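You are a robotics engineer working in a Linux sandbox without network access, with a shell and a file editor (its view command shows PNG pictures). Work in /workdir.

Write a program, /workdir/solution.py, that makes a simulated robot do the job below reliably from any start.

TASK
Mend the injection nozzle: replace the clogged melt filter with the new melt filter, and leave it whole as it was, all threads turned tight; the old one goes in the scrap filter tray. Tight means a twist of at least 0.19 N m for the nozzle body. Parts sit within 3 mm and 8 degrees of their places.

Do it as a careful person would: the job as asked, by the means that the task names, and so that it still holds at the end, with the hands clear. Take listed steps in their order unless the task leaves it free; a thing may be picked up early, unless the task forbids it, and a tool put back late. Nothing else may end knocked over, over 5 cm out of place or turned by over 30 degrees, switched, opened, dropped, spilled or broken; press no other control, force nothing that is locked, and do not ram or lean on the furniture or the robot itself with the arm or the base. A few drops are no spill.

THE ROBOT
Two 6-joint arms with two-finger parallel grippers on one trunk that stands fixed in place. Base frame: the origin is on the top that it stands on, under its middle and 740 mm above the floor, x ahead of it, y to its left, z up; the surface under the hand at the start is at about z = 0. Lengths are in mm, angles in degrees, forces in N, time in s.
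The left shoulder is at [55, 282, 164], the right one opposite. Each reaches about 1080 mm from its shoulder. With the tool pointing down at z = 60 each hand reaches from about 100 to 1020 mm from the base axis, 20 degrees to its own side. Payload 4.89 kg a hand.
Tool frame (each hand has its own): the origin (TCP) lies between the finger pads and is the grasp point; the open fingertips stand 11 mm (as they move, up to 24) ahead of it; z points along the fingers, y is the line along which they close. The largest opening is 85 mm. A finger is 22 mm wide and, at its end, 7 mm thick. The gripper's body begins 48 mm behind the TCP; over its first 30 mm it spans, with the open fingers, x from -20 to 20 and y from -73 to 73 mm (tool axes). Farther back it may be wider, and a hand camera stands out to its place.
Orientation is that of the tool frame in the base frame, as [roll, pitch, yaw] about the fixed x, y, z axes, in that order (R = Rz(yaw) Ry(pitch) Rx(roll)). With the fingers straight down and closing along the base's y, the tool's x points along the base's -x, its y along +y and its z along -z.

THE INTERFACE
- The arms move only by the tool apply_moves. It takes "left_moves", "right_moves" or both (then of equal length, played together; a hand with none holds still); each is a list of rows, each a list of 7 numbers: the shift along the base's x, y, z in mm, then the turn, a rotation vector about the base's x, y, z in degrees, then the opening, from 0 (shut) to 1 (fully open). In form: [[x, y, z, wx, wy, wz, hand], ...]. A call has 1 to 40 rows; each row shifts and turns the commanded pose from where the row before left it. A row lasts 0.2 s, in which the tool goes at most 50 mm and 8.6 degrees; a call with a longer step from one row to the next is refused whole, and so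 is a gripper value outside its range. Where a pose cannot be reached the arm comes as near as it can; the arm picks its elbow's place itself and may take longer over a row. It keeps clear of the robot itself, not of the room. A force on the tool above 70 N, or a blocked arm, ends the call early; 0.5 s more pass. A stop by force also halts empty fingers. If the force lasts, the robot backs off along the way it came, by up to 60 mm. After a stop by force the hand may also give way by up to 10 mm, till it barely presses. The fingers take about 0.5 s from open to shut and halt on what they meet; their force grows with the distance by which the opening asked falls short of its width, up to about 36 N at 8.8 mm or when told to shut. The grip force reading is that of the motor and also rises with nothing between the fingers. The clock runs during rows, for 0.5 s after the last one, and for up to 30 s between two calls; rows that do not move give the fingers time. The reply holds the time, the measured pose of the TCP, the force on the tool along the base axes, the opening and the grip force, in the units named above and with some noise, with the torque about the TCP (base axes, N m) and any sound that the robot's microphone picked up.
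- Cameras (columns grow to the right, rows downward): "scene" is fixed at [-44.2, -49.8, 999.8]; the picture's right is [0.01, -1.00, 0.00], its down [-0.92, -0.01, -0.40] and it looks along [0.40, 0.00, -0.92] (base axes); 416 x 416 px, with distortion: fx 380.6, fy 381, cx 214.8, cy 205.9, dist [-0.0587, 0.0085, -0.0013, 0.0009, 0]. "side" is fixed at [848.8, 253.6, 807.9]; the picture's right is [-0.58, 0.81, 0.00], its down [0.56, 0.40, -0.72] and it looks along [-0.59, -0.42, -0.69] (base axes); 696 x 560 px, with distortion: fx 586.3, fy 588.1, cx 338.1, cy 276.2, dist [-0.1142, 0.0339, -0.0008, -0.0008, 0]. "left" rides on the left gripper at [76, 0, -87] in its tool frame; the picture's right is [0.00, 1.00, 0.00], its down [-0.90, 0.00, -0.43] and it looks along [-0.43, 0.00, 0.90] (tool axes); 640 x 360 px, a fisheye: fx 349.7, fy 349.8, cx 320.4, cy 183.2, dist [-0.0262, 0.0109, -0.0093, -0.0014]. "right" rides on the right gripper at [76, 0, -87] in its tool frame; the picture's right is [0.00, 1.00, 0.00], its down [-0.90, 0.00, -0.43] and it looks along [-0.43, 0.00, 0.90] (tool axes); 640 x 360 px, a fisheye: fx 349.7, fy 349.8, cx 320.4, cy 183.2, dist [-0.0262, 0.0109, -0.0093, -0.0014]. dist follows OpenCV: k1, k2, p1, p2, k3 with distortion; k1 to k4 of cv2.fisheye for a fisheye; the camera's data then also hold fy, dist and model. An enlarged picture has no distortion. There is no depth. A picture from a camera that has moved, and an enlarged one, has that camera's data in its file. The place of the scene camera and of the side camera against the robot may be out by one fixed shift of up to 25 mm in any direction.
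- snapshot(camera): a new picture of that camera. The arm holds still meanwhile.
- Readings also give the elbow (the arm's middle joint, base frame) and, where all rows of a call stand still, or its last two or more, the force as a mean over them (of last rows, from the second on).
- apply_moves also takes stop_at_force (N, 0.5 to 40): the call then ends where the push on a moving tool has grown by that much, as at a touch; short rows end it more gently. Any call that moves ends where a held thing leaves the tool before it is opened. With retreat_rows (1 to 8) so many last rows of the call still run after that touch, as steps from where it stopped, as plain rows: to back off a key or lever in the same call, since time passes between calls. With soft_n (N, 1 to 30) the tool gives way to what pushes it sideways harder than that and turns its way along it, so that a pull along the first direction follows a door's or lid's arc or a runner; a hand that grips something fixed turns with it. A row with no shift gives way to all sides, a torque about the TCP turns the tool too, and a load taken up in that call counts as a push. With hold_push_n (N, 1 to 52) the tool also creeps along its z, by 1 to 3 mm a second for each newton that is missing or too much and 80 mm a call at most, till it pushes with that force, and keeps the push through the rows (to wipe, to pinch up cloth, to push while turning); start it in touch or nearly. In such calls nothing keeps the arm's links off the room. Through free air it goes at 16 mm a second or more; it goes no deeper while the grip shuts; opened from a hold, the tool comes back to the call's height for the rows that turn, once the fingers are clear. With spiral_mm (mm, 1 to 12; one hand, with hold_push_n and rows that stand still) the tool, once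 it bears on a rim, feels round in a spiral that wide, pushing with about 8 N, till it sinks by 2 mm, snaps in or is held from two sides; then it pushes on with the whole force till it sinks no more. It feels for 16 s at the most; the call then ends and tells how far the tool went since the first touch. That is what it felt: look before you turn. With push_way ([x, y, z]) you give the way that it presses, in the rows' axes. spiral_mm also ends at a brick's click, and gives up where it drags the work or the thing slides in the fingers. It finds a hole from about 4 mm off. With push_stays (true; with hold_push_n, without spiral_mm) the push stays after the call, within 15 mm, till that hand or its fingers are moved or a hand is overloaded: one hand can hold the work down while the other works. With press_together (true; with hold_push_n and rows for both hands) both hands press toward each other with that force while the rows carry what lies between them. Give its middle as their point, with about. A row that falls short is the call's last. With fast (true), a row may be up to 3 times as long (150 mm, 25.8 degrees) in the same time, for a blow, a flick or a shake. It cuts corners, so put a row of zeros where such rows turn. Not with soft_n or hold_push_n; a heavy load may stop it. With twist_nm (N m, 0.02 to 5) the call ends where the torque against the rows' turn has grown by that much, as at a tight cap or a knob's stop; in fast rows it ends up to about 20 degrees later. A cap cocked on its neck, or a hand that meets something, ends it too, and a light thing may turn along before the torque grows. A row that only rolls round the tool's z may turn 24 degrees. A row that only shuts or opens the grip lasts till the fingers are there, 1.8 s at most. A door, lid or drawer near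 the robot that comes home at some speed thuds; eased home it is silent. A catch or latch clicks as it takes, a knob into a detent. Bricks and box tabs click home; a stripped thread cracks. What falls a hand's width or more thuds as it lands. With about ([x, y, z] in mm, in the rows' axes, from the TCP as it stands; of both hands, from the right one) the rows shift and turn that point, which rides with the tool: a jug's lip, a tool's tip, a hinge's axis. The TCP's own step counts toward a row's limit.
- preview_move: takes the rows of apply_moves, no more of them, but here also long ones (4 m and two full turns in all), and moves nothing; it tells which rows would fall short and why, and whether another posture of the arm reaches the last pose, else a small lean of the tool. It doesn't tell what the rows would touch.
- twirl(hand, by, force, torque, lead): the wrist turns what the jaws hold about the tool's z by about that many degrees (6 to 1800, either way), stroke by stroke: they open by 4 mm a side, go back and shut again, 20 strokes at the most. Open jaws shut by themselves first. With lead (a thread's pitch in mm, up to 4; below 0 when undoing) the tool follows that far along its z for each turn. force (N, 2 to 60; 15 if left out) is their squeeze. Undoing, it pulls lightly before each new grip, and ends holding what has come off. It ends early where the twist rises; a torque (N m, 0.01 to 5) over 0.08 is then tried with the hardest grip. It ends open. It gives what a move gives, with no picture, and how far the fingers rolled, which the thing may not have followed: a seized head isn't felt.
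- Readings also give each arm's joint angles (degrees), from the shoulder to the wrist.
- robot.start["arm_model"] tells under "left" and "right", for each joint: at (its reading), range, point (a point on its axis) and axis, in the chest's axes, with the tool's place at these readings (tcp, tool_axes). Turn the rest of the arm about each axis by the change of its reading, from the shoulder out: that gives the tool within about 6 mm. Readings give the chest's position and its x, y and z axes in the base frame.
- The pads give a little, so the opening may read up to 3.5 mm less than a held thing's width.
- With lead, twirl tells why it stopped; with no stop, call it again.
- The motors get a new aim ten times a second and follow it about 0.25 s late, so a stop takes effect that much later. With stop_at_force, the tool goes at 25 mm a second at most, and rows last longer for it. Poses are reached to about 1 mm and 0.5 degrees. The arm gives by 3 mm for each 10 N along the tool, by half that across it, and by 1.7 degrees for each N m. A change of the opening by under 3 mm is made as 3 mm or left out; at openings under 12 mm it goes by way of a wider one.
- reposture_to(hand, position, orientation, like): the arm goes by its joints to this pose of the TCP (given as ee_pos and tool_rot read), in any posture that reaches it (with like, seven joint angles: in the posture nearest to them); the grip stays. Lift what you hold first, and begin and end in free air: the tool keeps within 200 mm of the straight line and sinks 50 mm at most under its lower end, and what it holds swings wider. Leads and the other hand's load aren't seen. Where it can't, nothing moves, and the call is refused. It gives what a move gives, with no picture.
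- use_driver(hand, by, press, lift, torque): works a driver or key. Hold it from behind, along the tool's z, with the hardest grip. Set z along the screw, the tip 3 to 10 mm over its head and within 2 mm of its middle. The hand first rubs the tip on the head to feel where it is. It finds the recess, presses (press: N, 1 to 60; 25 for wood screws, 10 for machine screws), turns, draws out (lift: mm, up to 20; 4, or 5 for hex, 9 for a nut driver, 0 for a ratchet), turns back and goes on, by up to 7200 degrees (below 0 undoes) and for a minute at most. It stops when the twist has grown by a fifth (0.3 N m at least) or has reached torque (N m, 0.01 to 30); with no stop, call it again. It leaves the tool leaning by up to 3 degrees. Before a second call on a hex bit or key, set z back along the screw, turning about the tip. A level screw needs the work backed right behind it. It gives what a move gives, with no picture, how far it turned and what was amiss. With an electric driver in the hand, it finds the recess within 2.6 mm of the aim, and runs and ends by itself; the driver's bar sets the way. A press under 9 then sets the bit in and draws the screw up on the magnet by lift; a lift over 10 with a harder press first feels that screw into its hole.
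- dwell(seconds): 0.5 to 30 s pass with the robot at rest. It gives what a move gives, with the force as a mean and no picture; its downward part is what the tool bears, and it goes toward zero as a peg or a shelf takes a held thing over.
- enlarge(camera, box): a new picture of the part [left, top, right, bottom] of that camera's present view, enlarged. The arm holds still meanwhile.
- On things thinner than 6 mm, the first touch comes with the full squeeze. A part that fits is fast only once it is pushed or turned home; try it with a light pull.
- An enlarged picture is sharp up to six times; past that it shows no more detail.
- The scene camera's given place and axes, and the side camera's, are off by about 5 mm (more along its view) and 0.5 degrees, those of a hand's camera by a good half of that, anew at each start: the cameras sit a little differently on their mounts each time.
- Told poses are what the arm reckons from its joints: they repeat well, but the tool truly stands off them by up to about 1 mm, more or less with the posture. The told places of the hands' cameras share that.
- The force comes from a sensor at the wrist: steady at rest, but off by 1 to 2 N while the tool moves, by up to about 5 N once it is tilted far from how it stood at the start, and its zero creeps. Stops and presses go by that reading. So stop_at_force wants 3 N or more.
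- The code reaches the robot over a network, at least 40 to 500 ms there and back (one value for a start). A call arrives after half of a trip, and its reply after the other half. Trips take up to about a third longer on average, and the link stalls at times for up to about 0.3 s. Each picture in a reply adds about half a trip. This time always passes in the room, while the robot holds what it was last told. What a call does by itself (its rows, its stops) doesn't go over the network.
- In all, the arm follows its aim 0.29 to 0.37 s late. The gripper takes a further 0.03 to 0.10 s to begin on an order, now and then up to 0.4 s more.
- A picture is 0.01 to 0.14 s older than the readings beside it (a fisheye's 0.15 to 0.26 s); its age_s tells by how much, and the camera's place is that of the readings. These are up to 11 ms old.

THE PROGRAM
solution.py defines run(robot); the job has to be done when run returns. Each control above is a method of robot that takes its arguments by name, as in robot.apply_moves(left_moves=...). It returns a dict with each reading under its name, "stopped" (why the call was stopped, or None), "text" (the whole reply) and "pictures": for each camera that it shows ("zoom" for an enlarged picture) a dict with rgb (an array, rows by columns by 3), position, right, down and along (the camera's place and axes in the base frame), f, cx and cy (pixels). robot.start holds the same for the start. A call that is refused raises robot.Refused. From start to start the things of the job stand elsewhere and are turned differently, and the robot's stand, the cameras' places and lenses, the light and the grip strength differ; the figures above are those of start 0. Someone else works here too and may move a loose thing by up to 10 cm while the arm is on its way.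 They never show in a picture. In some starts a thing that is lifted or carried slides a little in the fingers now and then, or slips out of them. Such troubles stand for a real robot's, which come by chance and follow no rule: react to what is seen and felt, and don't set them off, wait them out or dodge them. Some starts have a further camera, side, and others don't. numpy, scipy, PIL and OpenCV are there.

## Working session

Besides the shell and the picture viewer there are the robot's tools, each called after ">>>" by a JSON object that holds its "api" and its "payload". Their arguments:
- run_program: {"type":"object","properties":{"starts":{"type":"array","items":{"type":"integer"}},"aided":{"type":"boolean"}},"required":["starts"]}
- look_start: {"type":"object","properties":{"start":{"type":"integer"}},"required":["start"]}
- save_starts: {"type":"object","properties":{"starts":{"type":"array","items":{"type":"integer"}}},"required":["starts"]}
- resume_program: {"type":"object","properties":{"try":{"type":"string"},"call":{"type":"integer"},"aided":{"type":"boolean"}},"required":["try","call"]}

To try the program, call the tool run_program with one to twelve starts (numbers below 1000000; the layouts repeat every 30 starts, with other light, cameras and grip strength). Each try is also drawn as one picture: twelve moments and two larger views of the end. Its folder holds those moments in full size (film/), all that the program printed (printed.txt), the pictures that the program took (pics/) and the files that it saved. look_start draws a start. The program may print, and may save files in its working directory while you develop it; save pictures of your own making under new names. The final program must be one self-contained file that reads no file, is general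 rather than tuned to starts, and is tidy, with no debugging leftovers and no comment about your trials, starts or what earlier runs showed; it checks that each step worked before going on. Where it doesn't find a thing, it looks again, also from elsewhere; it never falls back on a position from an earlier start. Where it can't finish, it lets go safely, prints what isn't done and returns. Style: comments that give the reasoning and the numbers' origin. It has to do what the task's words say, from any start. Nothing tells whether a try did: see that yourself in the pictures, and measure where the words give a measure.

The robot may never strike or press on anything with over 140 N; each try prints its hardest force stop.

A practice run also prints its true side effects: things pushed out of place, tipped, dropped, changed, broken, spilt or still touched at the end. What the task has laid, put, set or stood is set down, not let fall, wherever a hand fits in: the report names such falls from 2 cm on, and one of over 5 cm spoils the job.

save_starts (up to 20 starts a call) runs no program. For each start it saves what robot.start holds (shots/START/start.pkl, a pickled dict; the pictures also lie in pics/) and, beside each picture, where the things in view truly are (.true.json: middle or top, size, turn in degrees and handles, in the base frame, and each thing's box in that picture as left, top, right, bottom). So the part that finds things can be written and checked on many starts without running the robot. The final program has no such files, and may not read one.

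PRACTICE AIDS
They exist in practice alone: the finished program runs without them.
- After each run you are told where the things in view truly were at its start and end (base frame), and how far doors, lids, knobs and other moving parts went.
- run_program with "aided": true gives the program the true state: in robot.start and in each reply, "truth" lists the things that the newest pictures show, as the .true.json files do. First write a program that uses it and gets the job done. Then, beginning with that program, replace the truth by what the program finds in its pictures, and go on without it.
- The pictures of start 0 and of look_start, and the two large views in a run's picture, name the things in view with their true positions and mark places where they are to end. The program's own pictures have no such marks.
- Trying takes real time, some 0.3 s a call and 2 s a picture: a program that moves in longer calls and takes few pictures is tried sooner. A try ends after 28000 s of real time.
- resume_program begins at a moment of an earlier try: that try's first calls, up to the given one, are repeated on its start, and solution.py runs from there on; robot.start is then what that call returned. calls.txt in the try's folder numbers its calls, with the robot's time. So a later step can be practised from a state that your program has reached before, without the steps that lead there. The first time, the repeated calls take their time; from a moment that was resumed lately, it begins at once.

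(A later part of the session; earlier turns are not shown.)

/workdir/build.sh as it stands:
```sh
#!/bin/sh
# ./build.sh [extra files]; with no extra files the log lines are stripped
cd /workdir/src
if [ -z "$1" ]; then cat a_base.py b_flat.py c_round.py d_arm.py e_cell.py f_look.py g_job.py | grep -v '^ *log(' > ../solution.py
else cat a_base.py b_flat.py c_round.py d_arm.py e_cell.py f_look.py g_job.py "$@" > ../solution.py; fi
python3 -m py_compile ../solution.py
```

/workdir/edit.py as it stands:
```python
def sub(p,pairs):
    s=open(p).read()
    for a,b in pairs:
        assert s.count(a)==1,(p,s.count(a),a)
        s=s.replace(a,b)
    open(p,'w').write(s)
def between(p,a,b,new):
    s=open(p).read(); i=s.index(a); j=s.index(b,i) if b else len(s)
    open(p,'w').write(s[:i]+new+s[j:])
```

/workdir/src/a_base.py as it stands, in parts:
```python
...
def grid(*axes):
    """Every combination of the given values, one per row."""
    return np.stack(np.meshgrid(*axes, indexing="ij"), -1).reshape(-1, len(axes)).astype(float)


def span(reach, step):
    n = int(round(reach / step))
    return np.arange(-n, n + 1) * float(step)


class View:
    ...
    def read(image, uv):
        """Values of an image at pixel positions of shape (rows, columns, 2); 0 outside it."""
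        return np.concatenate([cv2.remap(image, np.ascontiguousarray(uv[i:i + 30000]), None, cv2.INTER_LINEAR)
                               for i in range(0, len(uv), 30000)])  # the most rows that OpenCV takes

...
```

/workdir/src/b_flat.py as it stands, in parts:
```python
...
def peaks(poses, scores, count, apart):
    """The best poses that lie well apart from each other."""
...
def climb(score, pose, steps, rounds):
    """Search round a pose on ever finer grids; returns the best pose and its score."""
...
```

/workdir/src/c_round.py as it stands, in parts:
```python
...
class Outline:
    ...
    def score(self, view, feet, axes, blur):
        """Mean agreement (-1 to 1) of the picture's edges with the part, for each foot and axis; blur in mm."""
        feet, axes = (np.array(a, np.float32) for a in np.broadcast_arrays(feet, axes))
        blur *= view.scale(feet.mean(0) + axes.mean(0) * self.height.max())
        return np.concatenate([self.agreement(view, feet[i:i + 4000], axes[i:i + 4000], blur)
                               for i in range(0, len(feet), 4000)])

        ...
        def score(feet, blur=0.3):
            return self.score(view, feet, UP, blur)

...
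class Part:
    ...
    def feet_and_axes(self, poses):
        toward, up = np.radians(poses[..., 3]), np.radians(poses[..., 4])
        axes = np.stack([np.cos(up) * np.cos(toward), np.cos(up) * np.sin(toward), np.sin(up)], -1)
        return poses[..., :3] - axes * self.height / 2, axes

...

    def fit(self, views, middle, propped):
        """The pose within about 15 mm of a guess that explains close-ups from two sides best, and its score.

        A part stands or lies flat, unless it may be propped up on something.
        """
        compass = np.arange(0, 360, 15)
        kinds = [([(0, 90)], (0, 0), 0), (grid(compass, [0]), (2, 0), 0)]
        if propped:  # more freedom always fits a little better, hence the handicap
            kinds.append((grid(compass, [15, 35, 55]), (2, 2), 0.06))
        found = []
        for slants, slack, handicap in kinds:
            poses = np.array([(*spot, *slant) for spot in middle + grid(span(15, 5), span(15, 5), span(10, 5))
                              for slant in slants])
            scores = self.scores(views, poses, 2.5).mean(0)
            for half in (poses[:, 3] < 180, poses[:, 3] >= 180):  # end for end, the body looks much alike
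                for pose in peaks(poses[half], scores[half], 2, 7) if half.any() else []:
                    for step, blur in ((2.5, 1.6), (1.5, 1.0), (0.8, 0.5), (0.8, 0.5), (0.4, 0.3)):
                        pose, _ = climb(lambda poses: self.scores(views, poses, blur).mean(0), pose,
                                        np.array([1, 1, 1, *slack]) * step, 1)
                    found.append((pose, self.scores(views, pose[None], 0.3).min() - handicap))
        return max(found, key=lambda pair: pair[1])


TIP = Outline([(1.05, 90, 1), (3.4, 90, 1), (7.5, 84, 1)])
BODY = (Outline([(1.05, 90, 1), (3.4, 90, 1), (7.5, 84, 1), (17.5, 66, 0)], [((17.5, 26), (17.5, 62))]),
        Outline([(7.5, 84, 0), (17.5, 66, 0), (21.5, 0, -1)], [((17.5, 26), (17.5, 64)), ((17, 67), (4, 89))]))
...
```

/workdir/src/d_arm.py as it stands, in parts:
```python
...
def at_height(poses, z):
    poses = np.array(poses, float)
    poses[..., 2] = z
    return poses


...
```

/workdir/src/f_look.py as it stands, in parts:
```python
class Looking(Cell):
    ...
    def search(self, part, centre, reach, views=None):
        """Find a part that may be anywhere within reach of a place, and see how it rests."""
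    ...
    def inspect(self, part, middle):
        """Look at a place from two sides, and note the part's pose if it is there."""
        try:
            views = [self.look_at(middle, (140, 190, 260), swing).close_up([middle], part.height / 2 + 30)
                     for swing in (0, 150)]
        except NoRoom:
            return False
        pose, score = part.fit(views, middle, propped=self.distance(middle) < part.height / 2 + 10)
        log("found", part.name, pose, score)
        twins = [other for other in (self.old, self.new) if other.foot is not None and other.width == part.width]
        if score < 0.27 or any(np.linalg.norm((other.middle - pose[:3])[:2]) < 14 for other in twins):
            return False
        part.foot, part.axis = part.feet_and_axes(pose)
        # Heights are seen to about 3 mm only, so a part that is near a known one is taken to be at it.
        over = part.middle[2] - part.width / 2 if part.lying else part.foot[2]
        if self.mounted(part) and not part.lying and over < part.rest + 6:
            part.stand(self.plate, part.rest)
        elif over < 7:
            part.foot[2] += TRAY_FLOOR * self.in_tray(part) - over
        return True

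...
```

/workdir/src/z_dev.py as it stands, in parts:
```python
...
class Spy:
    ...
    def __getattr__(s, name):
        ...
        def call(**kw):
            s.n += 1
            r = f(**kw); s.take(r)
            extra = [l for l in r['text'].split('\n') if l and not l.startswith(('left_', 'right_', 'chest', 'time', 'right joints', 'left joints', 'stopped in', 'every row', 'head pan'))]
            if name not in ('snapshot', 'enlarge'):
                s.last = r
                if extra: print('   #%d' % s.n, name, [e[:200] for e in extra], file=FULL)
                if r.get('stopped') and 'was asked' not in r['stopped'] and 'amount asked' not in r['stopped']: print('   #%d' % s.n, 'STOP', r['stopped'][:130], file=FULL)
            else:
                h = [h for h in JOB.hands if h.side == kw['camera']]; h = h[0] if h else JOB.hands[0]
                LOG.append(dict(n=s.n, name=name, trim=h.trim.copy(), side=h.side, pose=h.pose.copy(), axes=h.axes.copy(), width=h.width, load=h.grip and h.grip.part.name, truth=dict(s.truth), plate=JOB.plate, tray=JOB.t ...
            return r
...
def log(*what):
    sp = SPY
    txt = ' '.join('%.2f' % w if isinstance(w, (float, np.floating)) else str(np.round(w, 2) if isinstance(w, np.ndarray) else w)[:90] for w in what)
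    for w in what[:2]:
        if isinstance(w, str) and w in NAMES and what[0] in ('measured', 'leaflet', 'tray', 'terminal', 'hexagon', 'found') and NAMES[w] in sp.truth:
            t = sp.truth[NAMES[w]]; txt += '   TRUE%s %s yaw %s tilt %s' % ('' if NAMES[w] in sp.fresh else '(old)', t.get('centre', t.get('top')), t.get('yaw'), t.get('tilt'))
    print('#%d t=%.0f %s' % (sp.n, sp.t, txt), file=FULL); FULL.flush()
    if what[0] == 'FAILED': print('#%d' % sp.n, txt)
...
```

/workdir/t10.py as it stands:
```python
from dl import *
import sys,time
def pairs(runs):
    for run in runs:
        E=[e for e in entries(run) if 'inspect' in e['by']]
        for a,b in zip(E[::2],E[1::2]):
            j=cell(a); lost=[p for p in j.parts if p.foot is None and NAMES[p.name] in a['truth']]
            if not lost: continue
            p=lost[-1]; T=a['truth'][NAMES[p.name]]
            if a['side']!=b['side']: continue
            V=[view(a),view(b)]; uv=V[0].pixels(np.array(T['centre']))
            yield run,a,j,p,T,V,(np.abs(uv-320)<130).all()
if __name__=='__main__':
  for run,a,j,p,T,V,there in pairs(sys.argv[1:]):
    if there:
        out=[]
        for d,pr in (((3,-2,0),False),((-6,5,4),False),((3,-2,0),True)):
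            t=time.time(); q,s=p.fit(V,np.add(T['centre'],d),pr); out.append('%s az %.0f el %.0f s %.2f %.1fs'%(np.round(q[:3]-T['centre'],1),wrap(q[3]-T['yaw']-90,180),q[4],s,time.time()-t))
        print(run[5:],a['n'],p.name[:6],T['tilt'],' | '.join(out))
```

```bash
cd /workdir && python3 - <<'EOF'
from edit import *
between('src/c_round.py','    def fit(self','TIP = ','''    def fit(self, views, middle, propped):
        """The pose within about 15 mm of a guess that explains close-ups from two sides best, and its score.

        A part stands or lies flat on the table, unless it may be propped up on something.
        """
        compass = np.arange(0, 360, 15)
        kinds = [([(0, 90)], self.height / 2, (0, 0), 0), (grid(compass, [0]), self.width / 2, (2, 0.4), 0)]
        if propped:  # more freedom always fits a little better, hence the handicap
            kinds.append((grid(compass, [15, 35, 55]), None, (2, 2), 0.06))
        found = []
        for slants, height, slack, handicap in kinds:
            spots = (middle + grid(span(15, 5), span(15, 5), span(10, 5)) if propped
                     else at_height(middle + grid(span(18, 2), span(18, 2), [0]), height))
            poses = np.array([(*spot, *slant) for spot in spots for slant in slants])
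            scores = self.scores(views, poses, 2).mean(0)
            for half in (poses[:, 3] < 180, poses[:, 3] >= 180):  # end for end, the body looks much alike
                for pose in peaks(poses[half], scores[half], 3, 4) if half.any() else []:
                    for step, blur in ((2.5, 1.6), (1.5, 1.0), (0.8, 0.5), (0.8, 0.5), (0.4, 0.3))[not propped:]:
                        pose, _ = climb(lambda poses: self.scores(views, poses, blur).mean(0), pose,
                                        np.array([1, 1, 1 if propped else 0.5, *slack]) * step, 1)
                    found.append((pose, self.scores(views, pose[None], 0.3).min() - handicap))
        return max(found, key=lambda pair: pair[1])


''')
EOF
python3 t10.py runs/01[5-9]*
```

```text
015_start13 125 nozzle 94 [ 1.5 -0.4 -2.1] az 3 el -1 s 0.37 3.8s | [ 1.2  0.  -2.6] az 2 el -2 s 0.37 2.8s | [ 1.6 -0.5 -2.3] az 3 el 0 s 0.34 9.2s
016_start13 125 nozzle 94 [ 1.1 -0.4 -2.2] az 3 el -2 s 0.38 3.7s | [ 1.4 -0.2 -2.4] az 2 el -2 s 0.40 3.0s | [ 1.2 -0.1 -2.7] az 2 el -1 s 0.38 8.8s
016_start13 147 nozzle 94 [ 1.7  0.  -1.8] az 3 el -3 s 0.34 3.6s | [ 1.4 -0.1 -1.5] az 3 el -3 s 0.33 2.8s | [ 1.6 -0.3 -1.7] az 4 el -3 s 0.34 8.7s
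016_start13 225 heater 0 [-1.8 -1.4 -1.6] az -12 el 90 s 0.56 3.4s | [-2.  -1.4 -1.8] az -12 el 90 s 0.57 2.2s | [-2.  -1.2 -1.5] az -12 el 90 s 0.55 7.0s
017_start5 107 new fi 90 [ 1.  -1.  -0.5] az 0 el -1 s 0.42 4.2s | [ 0.9 -1.2 -0.8] az 0 el 0 s 0.43 2.8s | [ 1.2 -1.2 -0.1] az 3 el 5 s 0.44 8.1s
018_start5 107 new fi 90 [ 1.5 -1.2 -0.7] az -0 el 1 s 0.40 4.2s | [ 3.1 -2.4 -0.3] az 6 el -3 s 0.38 3.3s | [ 2.4 -2.4  3.4] az 5 el -4 s 0.40 9.0s
018_start5 140 new fi 90 [ 1.2 -1.2 -1.5] az 0 el 1 s 0.51 4.3s | [ 1.2 -1.  -1.9] az 1 el 0 s 0.48 3.3s | [ 1.2 -1.3 -1.9] az 0 el 2 s 0.50 8.5s
018_start5 207 new fi 90 [ 0.2 -1.6 -1.9] az -1 el 0 s 0.43 4.0s | [ 0.2 -1.5 -2.1] az 1 el 1 s 0.44 2.9s | [ 1.2 -1.2 -2. ] az 1 el -2 s 0.44 8.8s
018_start5 229 new fi 90 [-0.4 -1.  -0.7] az -0 el -1 s 0.46 4.3s | [-0.3 -1.  -0.9] az -0 el -0 s 0.45 3.0s | [-0.6 -1.2 -0.8] az -1 el 3 s 0.36 8.5s
018_start5 251 new fi 90 [ 0.4 -1.4 -1.3] az -1 el -0 s 0.43 4.2s | [ 0.2 -1.3 -1.4] az 0 el -2 s 0.42 3.1s | [ 1.6 -1.6  0.5] az -2 el 12 s 0.36 8.8s
018_start5 273 new fi 90 [ 0.6 -1.6 -0.6] az 0 el -1 s 0.46 4.1s | [ 0.5 -1.6 -0.5] az 0 el 0 s 0.47 3.0s | [ 0.4 -1.6 -1.2] az 2 el -3 s 0.42 9.1s
018_start5 296 new fi 90 [ 0.3 -1.2 -0.8] az -1 el -0 s 0.45 4.0s | [ 0.2 -1.2 -0.7] az -1 el -0 s 0.45 2.8s | [ 0.1 -1.2 -1.2] az -2 el 2 s 0.40 8.8s
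018_start5 321 new fi 90 [ 0.4 -1.8 -0.6] az 0 el -0 s 0.45 4.0s | [ 0.4 -1.8 -0.6] az 0 el -0 s 0.45 3.3s | [ 0.6 -1.8 -0.8] az -1 el -1 s 0.45 8.7s
019_start5 107 new fi 90 [ 0.8 -0.8  0. ] az 1 el 2 s 0.42 3.9s | [ 3.1 -2.4 -0.6] az 6 el 3 s 0.40 3.2s | [ 1.3 -1.  -0.7] az 3 el -5 s 0.45 8.4s
019_start5 130 new fi 90 [ 0.8 -1.6 -0.3] az -0 el -1 s 0.44 4.2s | [ 0.5 -1.5 -0.5] az -0 el 0 s 0.45 2.7s | [ 0.7 -1.7 -0.8] az 0 el 0 s 0.43 9.3s
```

```bash
cd /workdir && python3 - <<'EOF'
from edit import *
sub('src/f_look.py',[("""        part.foot, part.axis = part.feet_and_axes(pose)
""","""        pose[4] *= abs(pose[4]) > 7  # that little is noise
        part.foot, part.axis = part.feet_and_axes(pose)
""")])
sub('src/z_dev.py',[("'head pan')","'head pan', 'hardest press')")])
EOF
./build.sh z_dev.py; cat > summ2.py <<'EOF'
import sys,glob,re
for d in sorted(sum((glob.glob('runs/%s*'%a) for a in sys.argv[1:]),[])):
    L=open(d+'/log.txt').read().split('\n')
    print('==',d,L[-2][:60])
    out=[]
    for l in L:
        if re.search('FAILED|leant|out of reach|Error|left the tool|thud|crack|force on the tool',l): print('    ',l[:200])
        m=re.search(r'lowered (\w+ \w+) (-?[\d.]+)',l)
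        if m: out.append('%s %.1f'%(m[1][:2],float(m[2])))
        m=re.search(r'spiral (-?[\d.]+)',l)
        if m: out.append('sp %.1f'%float(m[1]))
        m=re.search(r'(tight|band yaw) (.*)',l)
        if m and 'FAILED' not in l: out.append(m[0])
    print('   ',', '.join(out))
    sc={}
    for l in L:
        m=re.search(r'(measured|found) (\w+ \w+) \[.*?\] (-?[\d.]+)',l)
        if m: sc.setdefault(m[1][0]+':'+m[2][:2],[]).append(float(m[3]))
    rooms=[float(m[1]) for l in L if (m:=re.search(r' room (-?[\d.]+)',l))]
    print('    min scores',{k:min(v) for k,v in sc.items()},'min room',min(rooms) if rooms else None)
EOF
```

```text
(no output)
```

>>> {"api": "run_program", "payload": {"starts": [1,2,3,4,6,7,8,9,10,11,14,18], "aided": true}}

```text
start 1: the program ran to its end; ended at 373 s after 176 calls; force stops 0; side effects: none; picture: runs/020_start1/film.png
truly, at the start (base frame, mm): new melt filter middle [377.0, -147.0, 23.0], turned -50.0 degrees; heater band middle [297.0, -90.0, 78.0], turned -90.0 degrees; nozzle body middle [300.0, -90.0, 85.0], turned -90.0 degrees; scrap top [248.0, 101.0, 4.0], turned -89.0 degrees; nozzle leaflet middle [608.0, -67.0, 133.0], turned -77.0 degrees; parts bin middle [650.0, -610.0, 60.0], turned -89.0 degrees; sealing ring middle [591.0, -582.0, 8.0], turned 180.0 degrees; sealing ring middle [589.0, -636.0, 8.0], turned 180.0 degrees; sealing ring middle [649.0, -638.0, 8.0], turned 180.0 degrees; scrap filter tray middle [248.0, 101.0, 13.0], turned -89.0 degrees; filter block middle [290.0, -290.0, 9.0], turned -90.0 degrees
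truly, at the end (base frame, mm): new melt filter middle [300.0, -90.0, 65.0], turned -52.0 degrees; heater band middle [297.0, -90.0, 78.0], turned -90.0 degrees; nozzle body middle [300.0, -90.0, 85.0], turned -83.0 degrees; clogged melt filter middle [250.0, 103.0, 27.0], turned -81.0 degrees; scrap top [248.0, 101.0, 4.0], turned -89.0 degrees; parts bin middle [650.0, -610.0, 60.0], turned -89.0 degrees; sealing ring middle [591.0, -582.0, 8.0], turned 180.0 degrees; nozzle leaflet middle [608.0, -67.0, 133.0], turned -77.0 degrees; sealing ring middle [589.0, -636.0, 8.0], turned 180.0 degrees; sealing ring middle [649.0, -638.0, 8.0], turned 180.0 degrees; brass bush middle [576.0, 390.0, 15.0], turned 180.0 degrees; parts bin middle [650.0, 430.0, 60.0], turned -89.0 degrees; filter block middle [290.0, -290.0, 9.0], turned -90.0 degrees

start 2: the simulator could not run this start; take another

start 3: the program ran to its end; ended at 405 s after 183 calls; force stops 0; side effects: none; picture: runs/020_start3/film.png
truly, at the start (base frame, mm): new melt filter middle [238.0, -120.0, 23.0], turned 147.0 degrees; heater band middle [247.0, -40.0, 78.0], turned -90.0 degrees; nozzle body middle [250.0, -40.0, 85.0], turned -90.0 degrees; scrap top [169.0, 213.0, 4.0], turned -100.0 degrees; nozzle leaflet middle [553.0, -42.0, 133.0], turned -71.0 degrees; parts bin middle [600.0, -560.0, 60.0], turned -89.0 degrees
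truly, at the end (base frame, mm): new melt filter middle [250.0, -40.0, 65.0], turned 154.0 degrees; heater band middle [248.0, -40.0, 78.0], turned -91.0 degrees; nozzle body middle [250.0, -40.0, 85.0], turned -87.0 degrees; clogged melt filter middle [172.0, 211.0, 27.0], turned -66.0 degrees; scrap top [169.0, 212.0, 4.0], turned -100.0 degrees; nozzle leaflet middle [553.0, -42.0, 133.0], turned -71.0 degrees; parts bin middle [600.0, -560.0, 60.0], turned -89.0 degrees

start 4: the program ran to its end; ended at 482 s after 201 calls; force stops 0; side effects: none; picture: runs/020_start4/film.png
truly, at the start (base frame, mm): new melt filter middle [218.0, -98.0, 23.0], turned 108.0 degrees; heater band middle [247.0, 10.0, 78.0], turned -90.0 degrees; nozzle body middle [250.0, 10.0, 85.0], turned -90.0 degrees; scrap top [105.0, 122.0, 4.0], turned -67.0 degrees; nozzle leaflet middle [451.0, 94.0, 133.0], turned -73.0 degrees; brass bush middle [526.0, 490.0, 15.0], turned -180.0 degrees; filter block middle [240.0, -190.0, 9.0], turned -90.0 degrees; parts bin middle [600.0, 530.0, 60.0], turned -89.0 degrees; brass bush middle [524.0, 529.0, 15.0], turned -180.0 degrees; sealing ring middle [541.0, -482.0, 8.0], turned -180.0 degrees; parts bin middle [600.0, -510.0, 60.0], turned -89.0 degrees
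truly, at the end (base frame, mm): new melt filter middle [250.0, 10.0, 65.0], turned 127.0 degrees; heater band middle [247.0, 11.0, 78.0], turned -93.0 degrees; nozzle body middle [250.0, 10.0, 85.0], turned -82.0 degrees; clogged melt filter middle [108.0, 123.0, 27.0], turned -96.0 degrees; scrap top [105.0, 122.0, 4.0], turned -67.0 degrees; nozzle leaflet middle [451.0, 94.0, 133.0], turned -73.0 degrees; filter block middle [240.0, -190.0, 9.0], turned -90.0 degrees; sealing ring middle [541.0, -482.0, 8.0], turned -180.0 degrees; parts bin middle [600.0, -510.0, 60.0], turned -89.0 degrees
#169 FAILED slide_on_band the heater band left the fingers

start 6: the program ran to its end; ended at 457 s after 181 calls; force stops 0; side effects: none; picture: runs/020_start6/film.png
truly, at the start (base frame, mm): new melt filter middle [259.0, -18.0, 23.0], turned -164.0 degrees; heater band middle [247.0, 60.0, 78.0], turned -90.0 degrees; nozzle body middle [250.0, 60.0, 85.0], turned -90.0 degrees; scrap top [130.0, 190.0, 4.0], turned -98.0 degrees; parts bin middle [600.0, 580.0, 60.0], turned -89.0 degrees; brass bush middle [526.0, 540.0, 15.0], turned 180.0 degrees; nozzle leaflet middle [454.0, -36.0, 133.0], turned -77.0 degrees; brass bush middle [524.0, 579.0, 15.0], turned 180.0 degrees; brass bush middle [576.0, 622.0, 15.0], turned 180.0 degrees; brass bush middle [524.0, 620.0, 15.0], turned 180.0 degrees
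truly, at the end (base frame, mm): new melt filter middle [250.0, 60.0, 65.0], turned -159.0 degrees; heater band middle [247.0, 60.0, 78.0], turned -90.0 degrees; nozzle body middle [250.0, 60.0, 85.0], turned -90.0 degrees; clogged melt filter middle [132.0, 191.0, 27.0], turned -86.0 degrees; scrap top [131.0, 190.0, 4.0], turned -98.0 degrees; nozzle leaflet middle [454.0, -36.0, 133.0], turned -77.0 degrees

start 7: the program ran to its end; ended at 501 s after 219 calls; force stops 0; side effects: none; picture: runs/020_start7/film.png
truly, at the start (base frame, mm): new melt filter middle [826.0, 111.0, 23.0], turned 125.0 degrees; heater band middle [853.0, 190.0, 78.0], turned 90.0 degrees; nozzle body middle [850.0, 190.0, 85.0], turned 90.0 degrees; scrap top [852.0, -90.0, 4.0], turned 81.0 degrees; nozzle leaflet middle [639.0, 73.0, 133.0], turned 101.0 degrees; parts bin middle [500.0, -330.0, 60.0], turned 91.0 degrees; brass bush middle [574.0, -290.0, 15.0], turned 0.0 degrees; brass bush middle [576.0, -329.0, 15.0], turned 0.0 degrees; brass bush middle [524.0, -372.0, 15.0], turned 0.0 degrees
truly, at the end (base frame, mm): new melt filter middle [850.0, 190.0, 65.0], turned 131.0 degrees; heater band middle [853.0, 190.0, 78.0], turned 92.0 degrees; nozzle body middle [850.0, 190.0, 85.0], turned 89.0 degrees; clogged melt filter middle [842.0, -52.0, 27.0], turned 131.0 degrees; scrap top [852.0, -90.0, 4.0], turned 81.0 degrees; nozzle leaflet middle [639.0, 73.0, 133.0], turned 101.0 degrees; parts bin middle [500.0, -330.0, 60.0], turned 91.0 degrees; brass bush middle [574.0, -290.0, 15.0], turned 0.0 degrees; brass bush middle [576.0, -329.0, 15.0], turned 0.0 degrees; brass bush middle [524.0, -372.0, 15.0], turned 0.0 degrees
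#199 FAILED slide_on_band the heater band's terminal does not point as it did

start 8: the simulator could not run this start; take another

start 9: the program ran to its end; ended at 435 s after 179 calls; force stops 0; side effects: none; picture: runs/020_start9/film.png
truly, at the start (base frame, mm): new melt filter middle [260.0, -89.0, 23.0], turned 106.0 degrees; heater band middle [297.0, 10.0, 78.0], turned -90.0 degrees; nozzle body middle [300.0, 10.0, 85.0], turned -90.0 degrees; scrap top [178.0, 130.0, 4.0], turned -94.0 degrees; nozzle leaflet middle [503.0, 136.0, 133.0], turned -81.0 degrees; brass bush middle [576.0, 490.0, 15.0], turned 180.0 degrees; brass bush middle [574.0, 529.0, 15.0], turned 180.0 degrees; parts bin middle [650.0, 530.0, 60.0], turned -89.0 degrees; filter block middle [290.0, -190.0, 9.0], turned -90.0 degrees
truly, at the end (base frame, mm): new melt filter middle [300.0, 10.0, 65.0], turned 116.0 degrees; heater band middle [297.0, 10.0, 78.0], turned -89.0 degrees; nozzle body middle [300.0, 10.0, 85.0], turned -87.0 degrees; clogged melt filter middle [180.0, 131.0, 27.0], turned -90.0 degrees; scrap top [178.0, 130.0, 4.0], turned -94.0 degrees; nozzle leaflet middle [503.0, 136.0, 133.0], turned -81.0 degrees; filter block middle [290.0, -190.0, 9.0], turned -90.0 degrees

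start 10: the program ran to its end; ended at 443 s after 202 calls; force stops 0; side effects: none; picture: runs/020_start10/film.png
truly, at the start (base frame, mm): new melt filter middle [176.0, -168.0, 23.0], turned 156.0 degrees; heater band middle [297.0, -40.0, 78.0], turned -90.0 degrees; nozzle body middle [300.0, -40.0, 85.0], turned -90.0 degrees; scrap top [200.0, 116.0, 4.0], turned -68.0 degrees; parts bin middle [650.0, -560.0, 60.0], turned -89.0 degrees; sealing ring middle [591.0, -532.0, 8.0], turned -180.0 degrees; sealing ring middle [652.0, -531.0, 8.0], turned 180.0 degrees; nozzle leaflet middle [556.0, -71.0, 133.0], turned -103.0 degrees; sealing ring middle [590.0, -586.0, 8.0], turned -180.0 degrees; sealing ring middle [649.0, -588.0, 8.0], turned 180.0 degrees; brass bush middle [576.0, 440.0, 15.0], turned -180.0 degrees
truly, at the end (base frame, mm): new melt filter middle [300.0, -40.0, 65.0], turned 174.0 degrees; heater band middle [297.0, -40.0, 78.0], turned -91.0 degrees; nozzle body middle [300.0, -40.0, 85.0], turned 93.0 degrees; clogged melt filter middle [202.0, 117.0, 27.0], turned -86.0 degrees; scrap top [200.0, 116.0, 4.0], turned -68.0 degrees
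#74 FAILED take_off_body the nozzle body left the fingers

start 11: the program ran to its end; ended at 442 s after 181 calls; force stops 0; side effects: none; picture: runs/020_start11/film.png
truly, at the start (base frame, mm): new melt filter middle [930.0, 169.0, 23.0], turned -81.0 degrees; heater band middle [853.0, 190.0, 78.0], turned 90.0 degrees; nozzle body middle [850.0, 190.0, 85.0], turned 90.0 degrees; scrap top [958.0, -23.0, 4.0], turned 100.0 degrees; nozzle leaflet middle [582.0, 279.0, 133.0], turned 76.0 degrees; parts bin middle [500.0, -330.0, 60.0], turned 91.0 degrees; brass bush middle [574.0, -290.0, 15.0], turned 0.0 degrees; brass bush middle [576.0, -329.0, 15.0], turned 0.0 degrees; brass bush middle [524.0, -372.0, 15.0], turned 0.0 degrees
truly, at the end (base frame, mm): new melt filter middle [850.0, 190.0, 65.0], turned -81.0 degrees; heater band middle [853.0, 190.0, 78.0], turned 92.0 degrees; nozzle body middle [850.0, 190.0, 85.0], turned 93.0 degrees; clogged melt filter middle [958.0, -22.0, 27.0], turned 76.0 degrees; scrap top [958.0, -23.0, 4.0], turned 100.0 degrees; nozzle leaflet middle [561.0, 284.0, 133.0], turned 76.0 degrees; parts bin middle [500.0, -330.0, 60.0], turned 91.0 degrees; brass bush middle [574.0, -290.0, 15.0], turned 0.0 degrees; brass bush middle [576.0, -329.0, 15.0], turned 0.0 degrees; brass bush middle [524.0, -372.0, 15.0], turned 0.0 degrees; brass bush middle [576.0, -371.0, 15.0], turned 0.0 degrees

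start 14: the program ran to its end; ended at 559 s after 247 calls; force stops 0; side effects: none; picture: runs/020_start14/film.png
truly, at the start (base frame, mm): new melt filter middle [93.0, -154.0, 23.0], turned 7.0 degrees; heater band middle [197.0, 10.0, 78.0], turned -90.0 degrees; nozzle body middle [200.0, 10.0, 85.0], turned -90.0 degrees; scrap top [162.0, 212.0, 4.0], turned -85.0 degrees; nozzle leaflet middle [474.0, 15.0, 133.0], turned -70.0 degrees
truly, at the end (base frame, mm): new melt filter middle [93.0, -154.0, 23.0], turned 7.0 degrees; heater band middle [318.0, -50.0, 16.0], turned -91.0 degrees; nozzle body middle [275.0, 116.0, 45.0], turned -24.0 degrees; clogged melt filter middle [162.0, 213.0, 27.0], turned -63.0 degrees; scrap top [162.0, 212.0, 4.0], turned -85.0 degrees; scrap filter tray middle [162.0, 212.0, 13.0], turned -85.0 degrees; nozzle leaflet middle [474.0, 15.0, 133.0], turned -70.0 degrees; parts bin middle [550.0, -510.0, 60.0], turned -89.0 degrees; filter block middle [190.0, -190.0, 9.0], turned -90.0 degrees; sealing ring middle [490.0, -536.0, 8.0], turned -180.0 degrees
#89 FAILED scrap_old_filter the clogged filter found no footing
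#111 FAILED scrap_old_filter the clogged filter found no footing
#133 FAILED scrap_old_filter the clogged filter found no footing
#156 FAILED scrap_old_filter the clogged filter found no footing
#178 FAILED scrap_old_filter the clogged filter found no footing
#200 FAILED scrap_old_filter the clogged filter found no footing
#222 FAILED scrap_old_filter the clogged filter found no footing
#244 FAILED scrap_old_filter the clogged filter found no footing
Stopped because the clogged filter found no footing. Not done: put the clogged filter in the scrap tray; put the new filter in; screw the nozzle body on tight; put the heater band back; take the hands clear.

start 18: the program ran to its end; ended at 408 s after 174 calls; force stops 0; side effects: none; picture: runs/020_start18/film.png
truly, at the start (base frame, mm): new melt filter middle [194.0, -137.0, 23.0], turned 80.0 degrees; heater band middle [197.0, -40.0, 78.0], turned -90.0 degrees; nozzle body middle [200.0, -40.0, 85.0], turned -90.0 degrees; scrap top [66.0, 177.0, 4.0], turned -62.0 degrees; nozzle leaflet middle [366.0, -1.0, 133.0], turned -85.0 degrees; parts bin middle [550.0, -560.0, 60.0], turned -89.0 degrees; sealing ring middle [551.0, -531.0, 8.0], turned 180.0 degrees; sealing ring middle [491.0, -532.0, 8.0], turned 180.0 degrees; sealing ring middle [549.0, -588.0, 8.0], turned 180.0 degrees; sealing ring middle [489.0, -586.0, 8.0], turned 180.0 degrees
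truly, at the end (base frame, mm): new melt filter middle [200.0, -40.0, 65.0], turned 86.0 degrees; heater band middle [197.0, -40.0, 78.0], turned -92.0 degrees; nozzle body middle [200.0, -40.0, 85.0], turned -88.0 degrees; clogged melt filter middle [68.0, 177.0, 27.0], turned -88.0 degrees; scrap top [66.0, 177.0, 4.0], turned -62.0 degrees; parts bin middle [550.0, 480.0, 60.0], turned -89.0 degrees
```

```bash
cd /workdir && python3 summ2.py 020 2>&1 | head -150
```

```text
== runs/020_start1 END calls 176 t=373 real 1229
    he 0.1, no 0.8, cl 0.1, ne 0.0, no 0.2, tight 0.28, he 0.1, band yaw 179.00 179.00
    min scores {'f:ne': 0.48, 'm:he': 0.48, 'm:no': 0.69, 'm:cl': 0.58, 'm:ne': 0.55} min room 8.38
== runs/020_start10 END calls 202 t=443 real 1297
        #74 STOP stopped in row 8 (left hand): the held thing left the tool; the commanded pose is now the measured one
     #74 t=163 lifted nozzle body [-1.1  1.5  6.7] 13.60 stopped in row 8 (left hand): the held thing left the tool; the commanded pose is now the 
     #74 t=163 FAILED take_off_body the nozzle body left the fingers
    he -0.0, no -0.1, cl 0.2, ne 0.0, no 9.7, sp 0.6, tight 0.29, he 0.5, band yaw 179.00 179.00
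    min scores {'f:ne': 0.51, 'm:he': 0.45, 'm:no': 0.65, 'f:no': 0.64, 'm:cl': 0.53, 'm:ne': 0.49} min room 8.77
== runs/020_start11 END calls 181 t=442 real 1291
        #40 apply_moves ['the left forearm leant on something, up to 30 N']
    he -1.1, no 0.0, cl 0.1, ne 0.2, no 0.5, tight 0.31, he 0.3, band yaw 3.00 1.00
    min scores {'f:ne': 0.56, 'm:he': 0.43, 'm:no': 0.64, 'm:cl': 0.62, 'm:ne': 0.6} min room 7.74
== runs/020_start14 END calls 247 t=558 real 1461
     #89 t=213 FAILED scrap_old_filter the clogged filter found no footing
     #111 t=261 FAILED scrap_old_filter the clogged filter found no footing
     #133 t=309 FAILED scrap_old_filter the clogged filter found no footing
     #156 t=359 FAILED scrap_old_filter the clogged filter found no footing
     #178 t=407 FAILED scrap_old_filter the clogged filter found no footing
     #200 t=454 FAILED scrap_old_filter the clogged filter found no footing
     #222 t=501 FAILED scrap_old_filter the clogged filter found no footing
     #244 t=548 FAILED scrap_old_filter the clogged filter found no footing
    he -0.0, no 0.8, cl 1.0, cl -0.1, cl 0.8, cl -0.2, cl 1.1, cl -0.1, cl 1.8, cl 0.1, cl -0.2, cl 0.1, cl 0.4, cl 0.0, cl 1.7, cl 0.1, cl 2.2
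    min scores {'f:ne': 0.42, 'm:he': 0.48, 'm:no': 0.67, 'm:cl': 0.51} min room 8.99
== runs/020_start18 END calls 174 t=408 real 1276
    he 0.1, no -0.3, cl -0.2, ne 14.8, sp -0.2, no 11.5, sp 0.1, tight 0.36, he 43.6, sp 0.4, band yaw 177.00 179.00
    min scores {'f:ne': 0.44, 'm:he': 0.4, 'm:no': 0.64, 'm:cl': 0.51, 'm:ne': 0.55} min room 9.07
== runs/020_start2 #24 t=31 travel left [146.6 -33.  163.  -92.3   0. ] room 12
    
    min scores {} min room 9.04
== runs/020_start3 END calls 183 t=405 real 1261
    he -0.2, no 0.6, cl 0.2, ne 13.9, sp 0.1, no 9.9, sp 0.4, tight 0.29, he 0.4, band yaw 179.00 179.00
    min scores {'f:ne': 0.47, 'm:he': 0.43, 'm:no': 0.65, 'm:cl': 0.47, 'm:ne': 0.63} min room 9.0
== runs/020_start4 END calls 201 t=482 real 1384
        #169 STOP stopped in row 7 (left hand): the held thing left the tool; the commanded pose is now the measured one
     #169 t=392 FAILED slide_on_band the heater band left the fingers
    he 0.5, no -0.4, cl 0.1, ne 13.9, sp 0.2, no 11.8, sp 0.4, tight 0.30, he 42.7, sp -1.6, band yaw 177.00 179.00
    min scores {'f:ne': 0.43, 'm:he': 0.43, 'm:no': 0.66, 'm:cl': 0.48, 'm:ne': 0.5, 'f:he': 0.48} min room 6.0
== runs/020_start6 END calls 181 t=457 real 1334
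    he -0.2, no 0.0, cl -0.2, ne -0.2, no 0.7, tight 0.35, he 0.5, band yaw 180.00 180.00
    min scores {'f:ne': 0.52, 'm:he': 0.48, 'm:no': 0.66, 'm:cl': 0.5, 'm:ne': 0.67} min room 8.32
== runs/020_start7 END calls 219 t=501 real 1401
     #199 t=460 FAILED slide_on_band the heater band's terminal does not point as it did
    he 0.2, no -0.2, cl 0.0, ne 14.1, sp -0.2, no 9.7, sp -0.3, tight 0.34, he 0.4, band yaw 7.00 2.00, he -0.1, he 0.0, band yaw 3.00 2.00
    min scores {'f:ne': 0.53, 'm:he': 0.51, 'm:no': 0.64, 'm:cl': 0.62, 'm:ne': 0.61} min room 8.98
== runs/020_start8 #30 t=54 travel left [ 249.3 -140.6  200.    -1.     0. ] ro
    
    min scores {'f:ne': 0.5} min room 8.57
== runs/020_start9 END calls 179 t=434 real 1278
    he 0.0, no 6.4, cl -0.2, ne -0.3, no 0.6, tight 0.34, he 0.1, band yaw 180.00 180.00
    min scores {'f:ne': 0.46, 'm:he': 0.42, 'm:no': 0.64, 'm:cl': 0.5, 'm:ne': 0.55} min room 8.08
```

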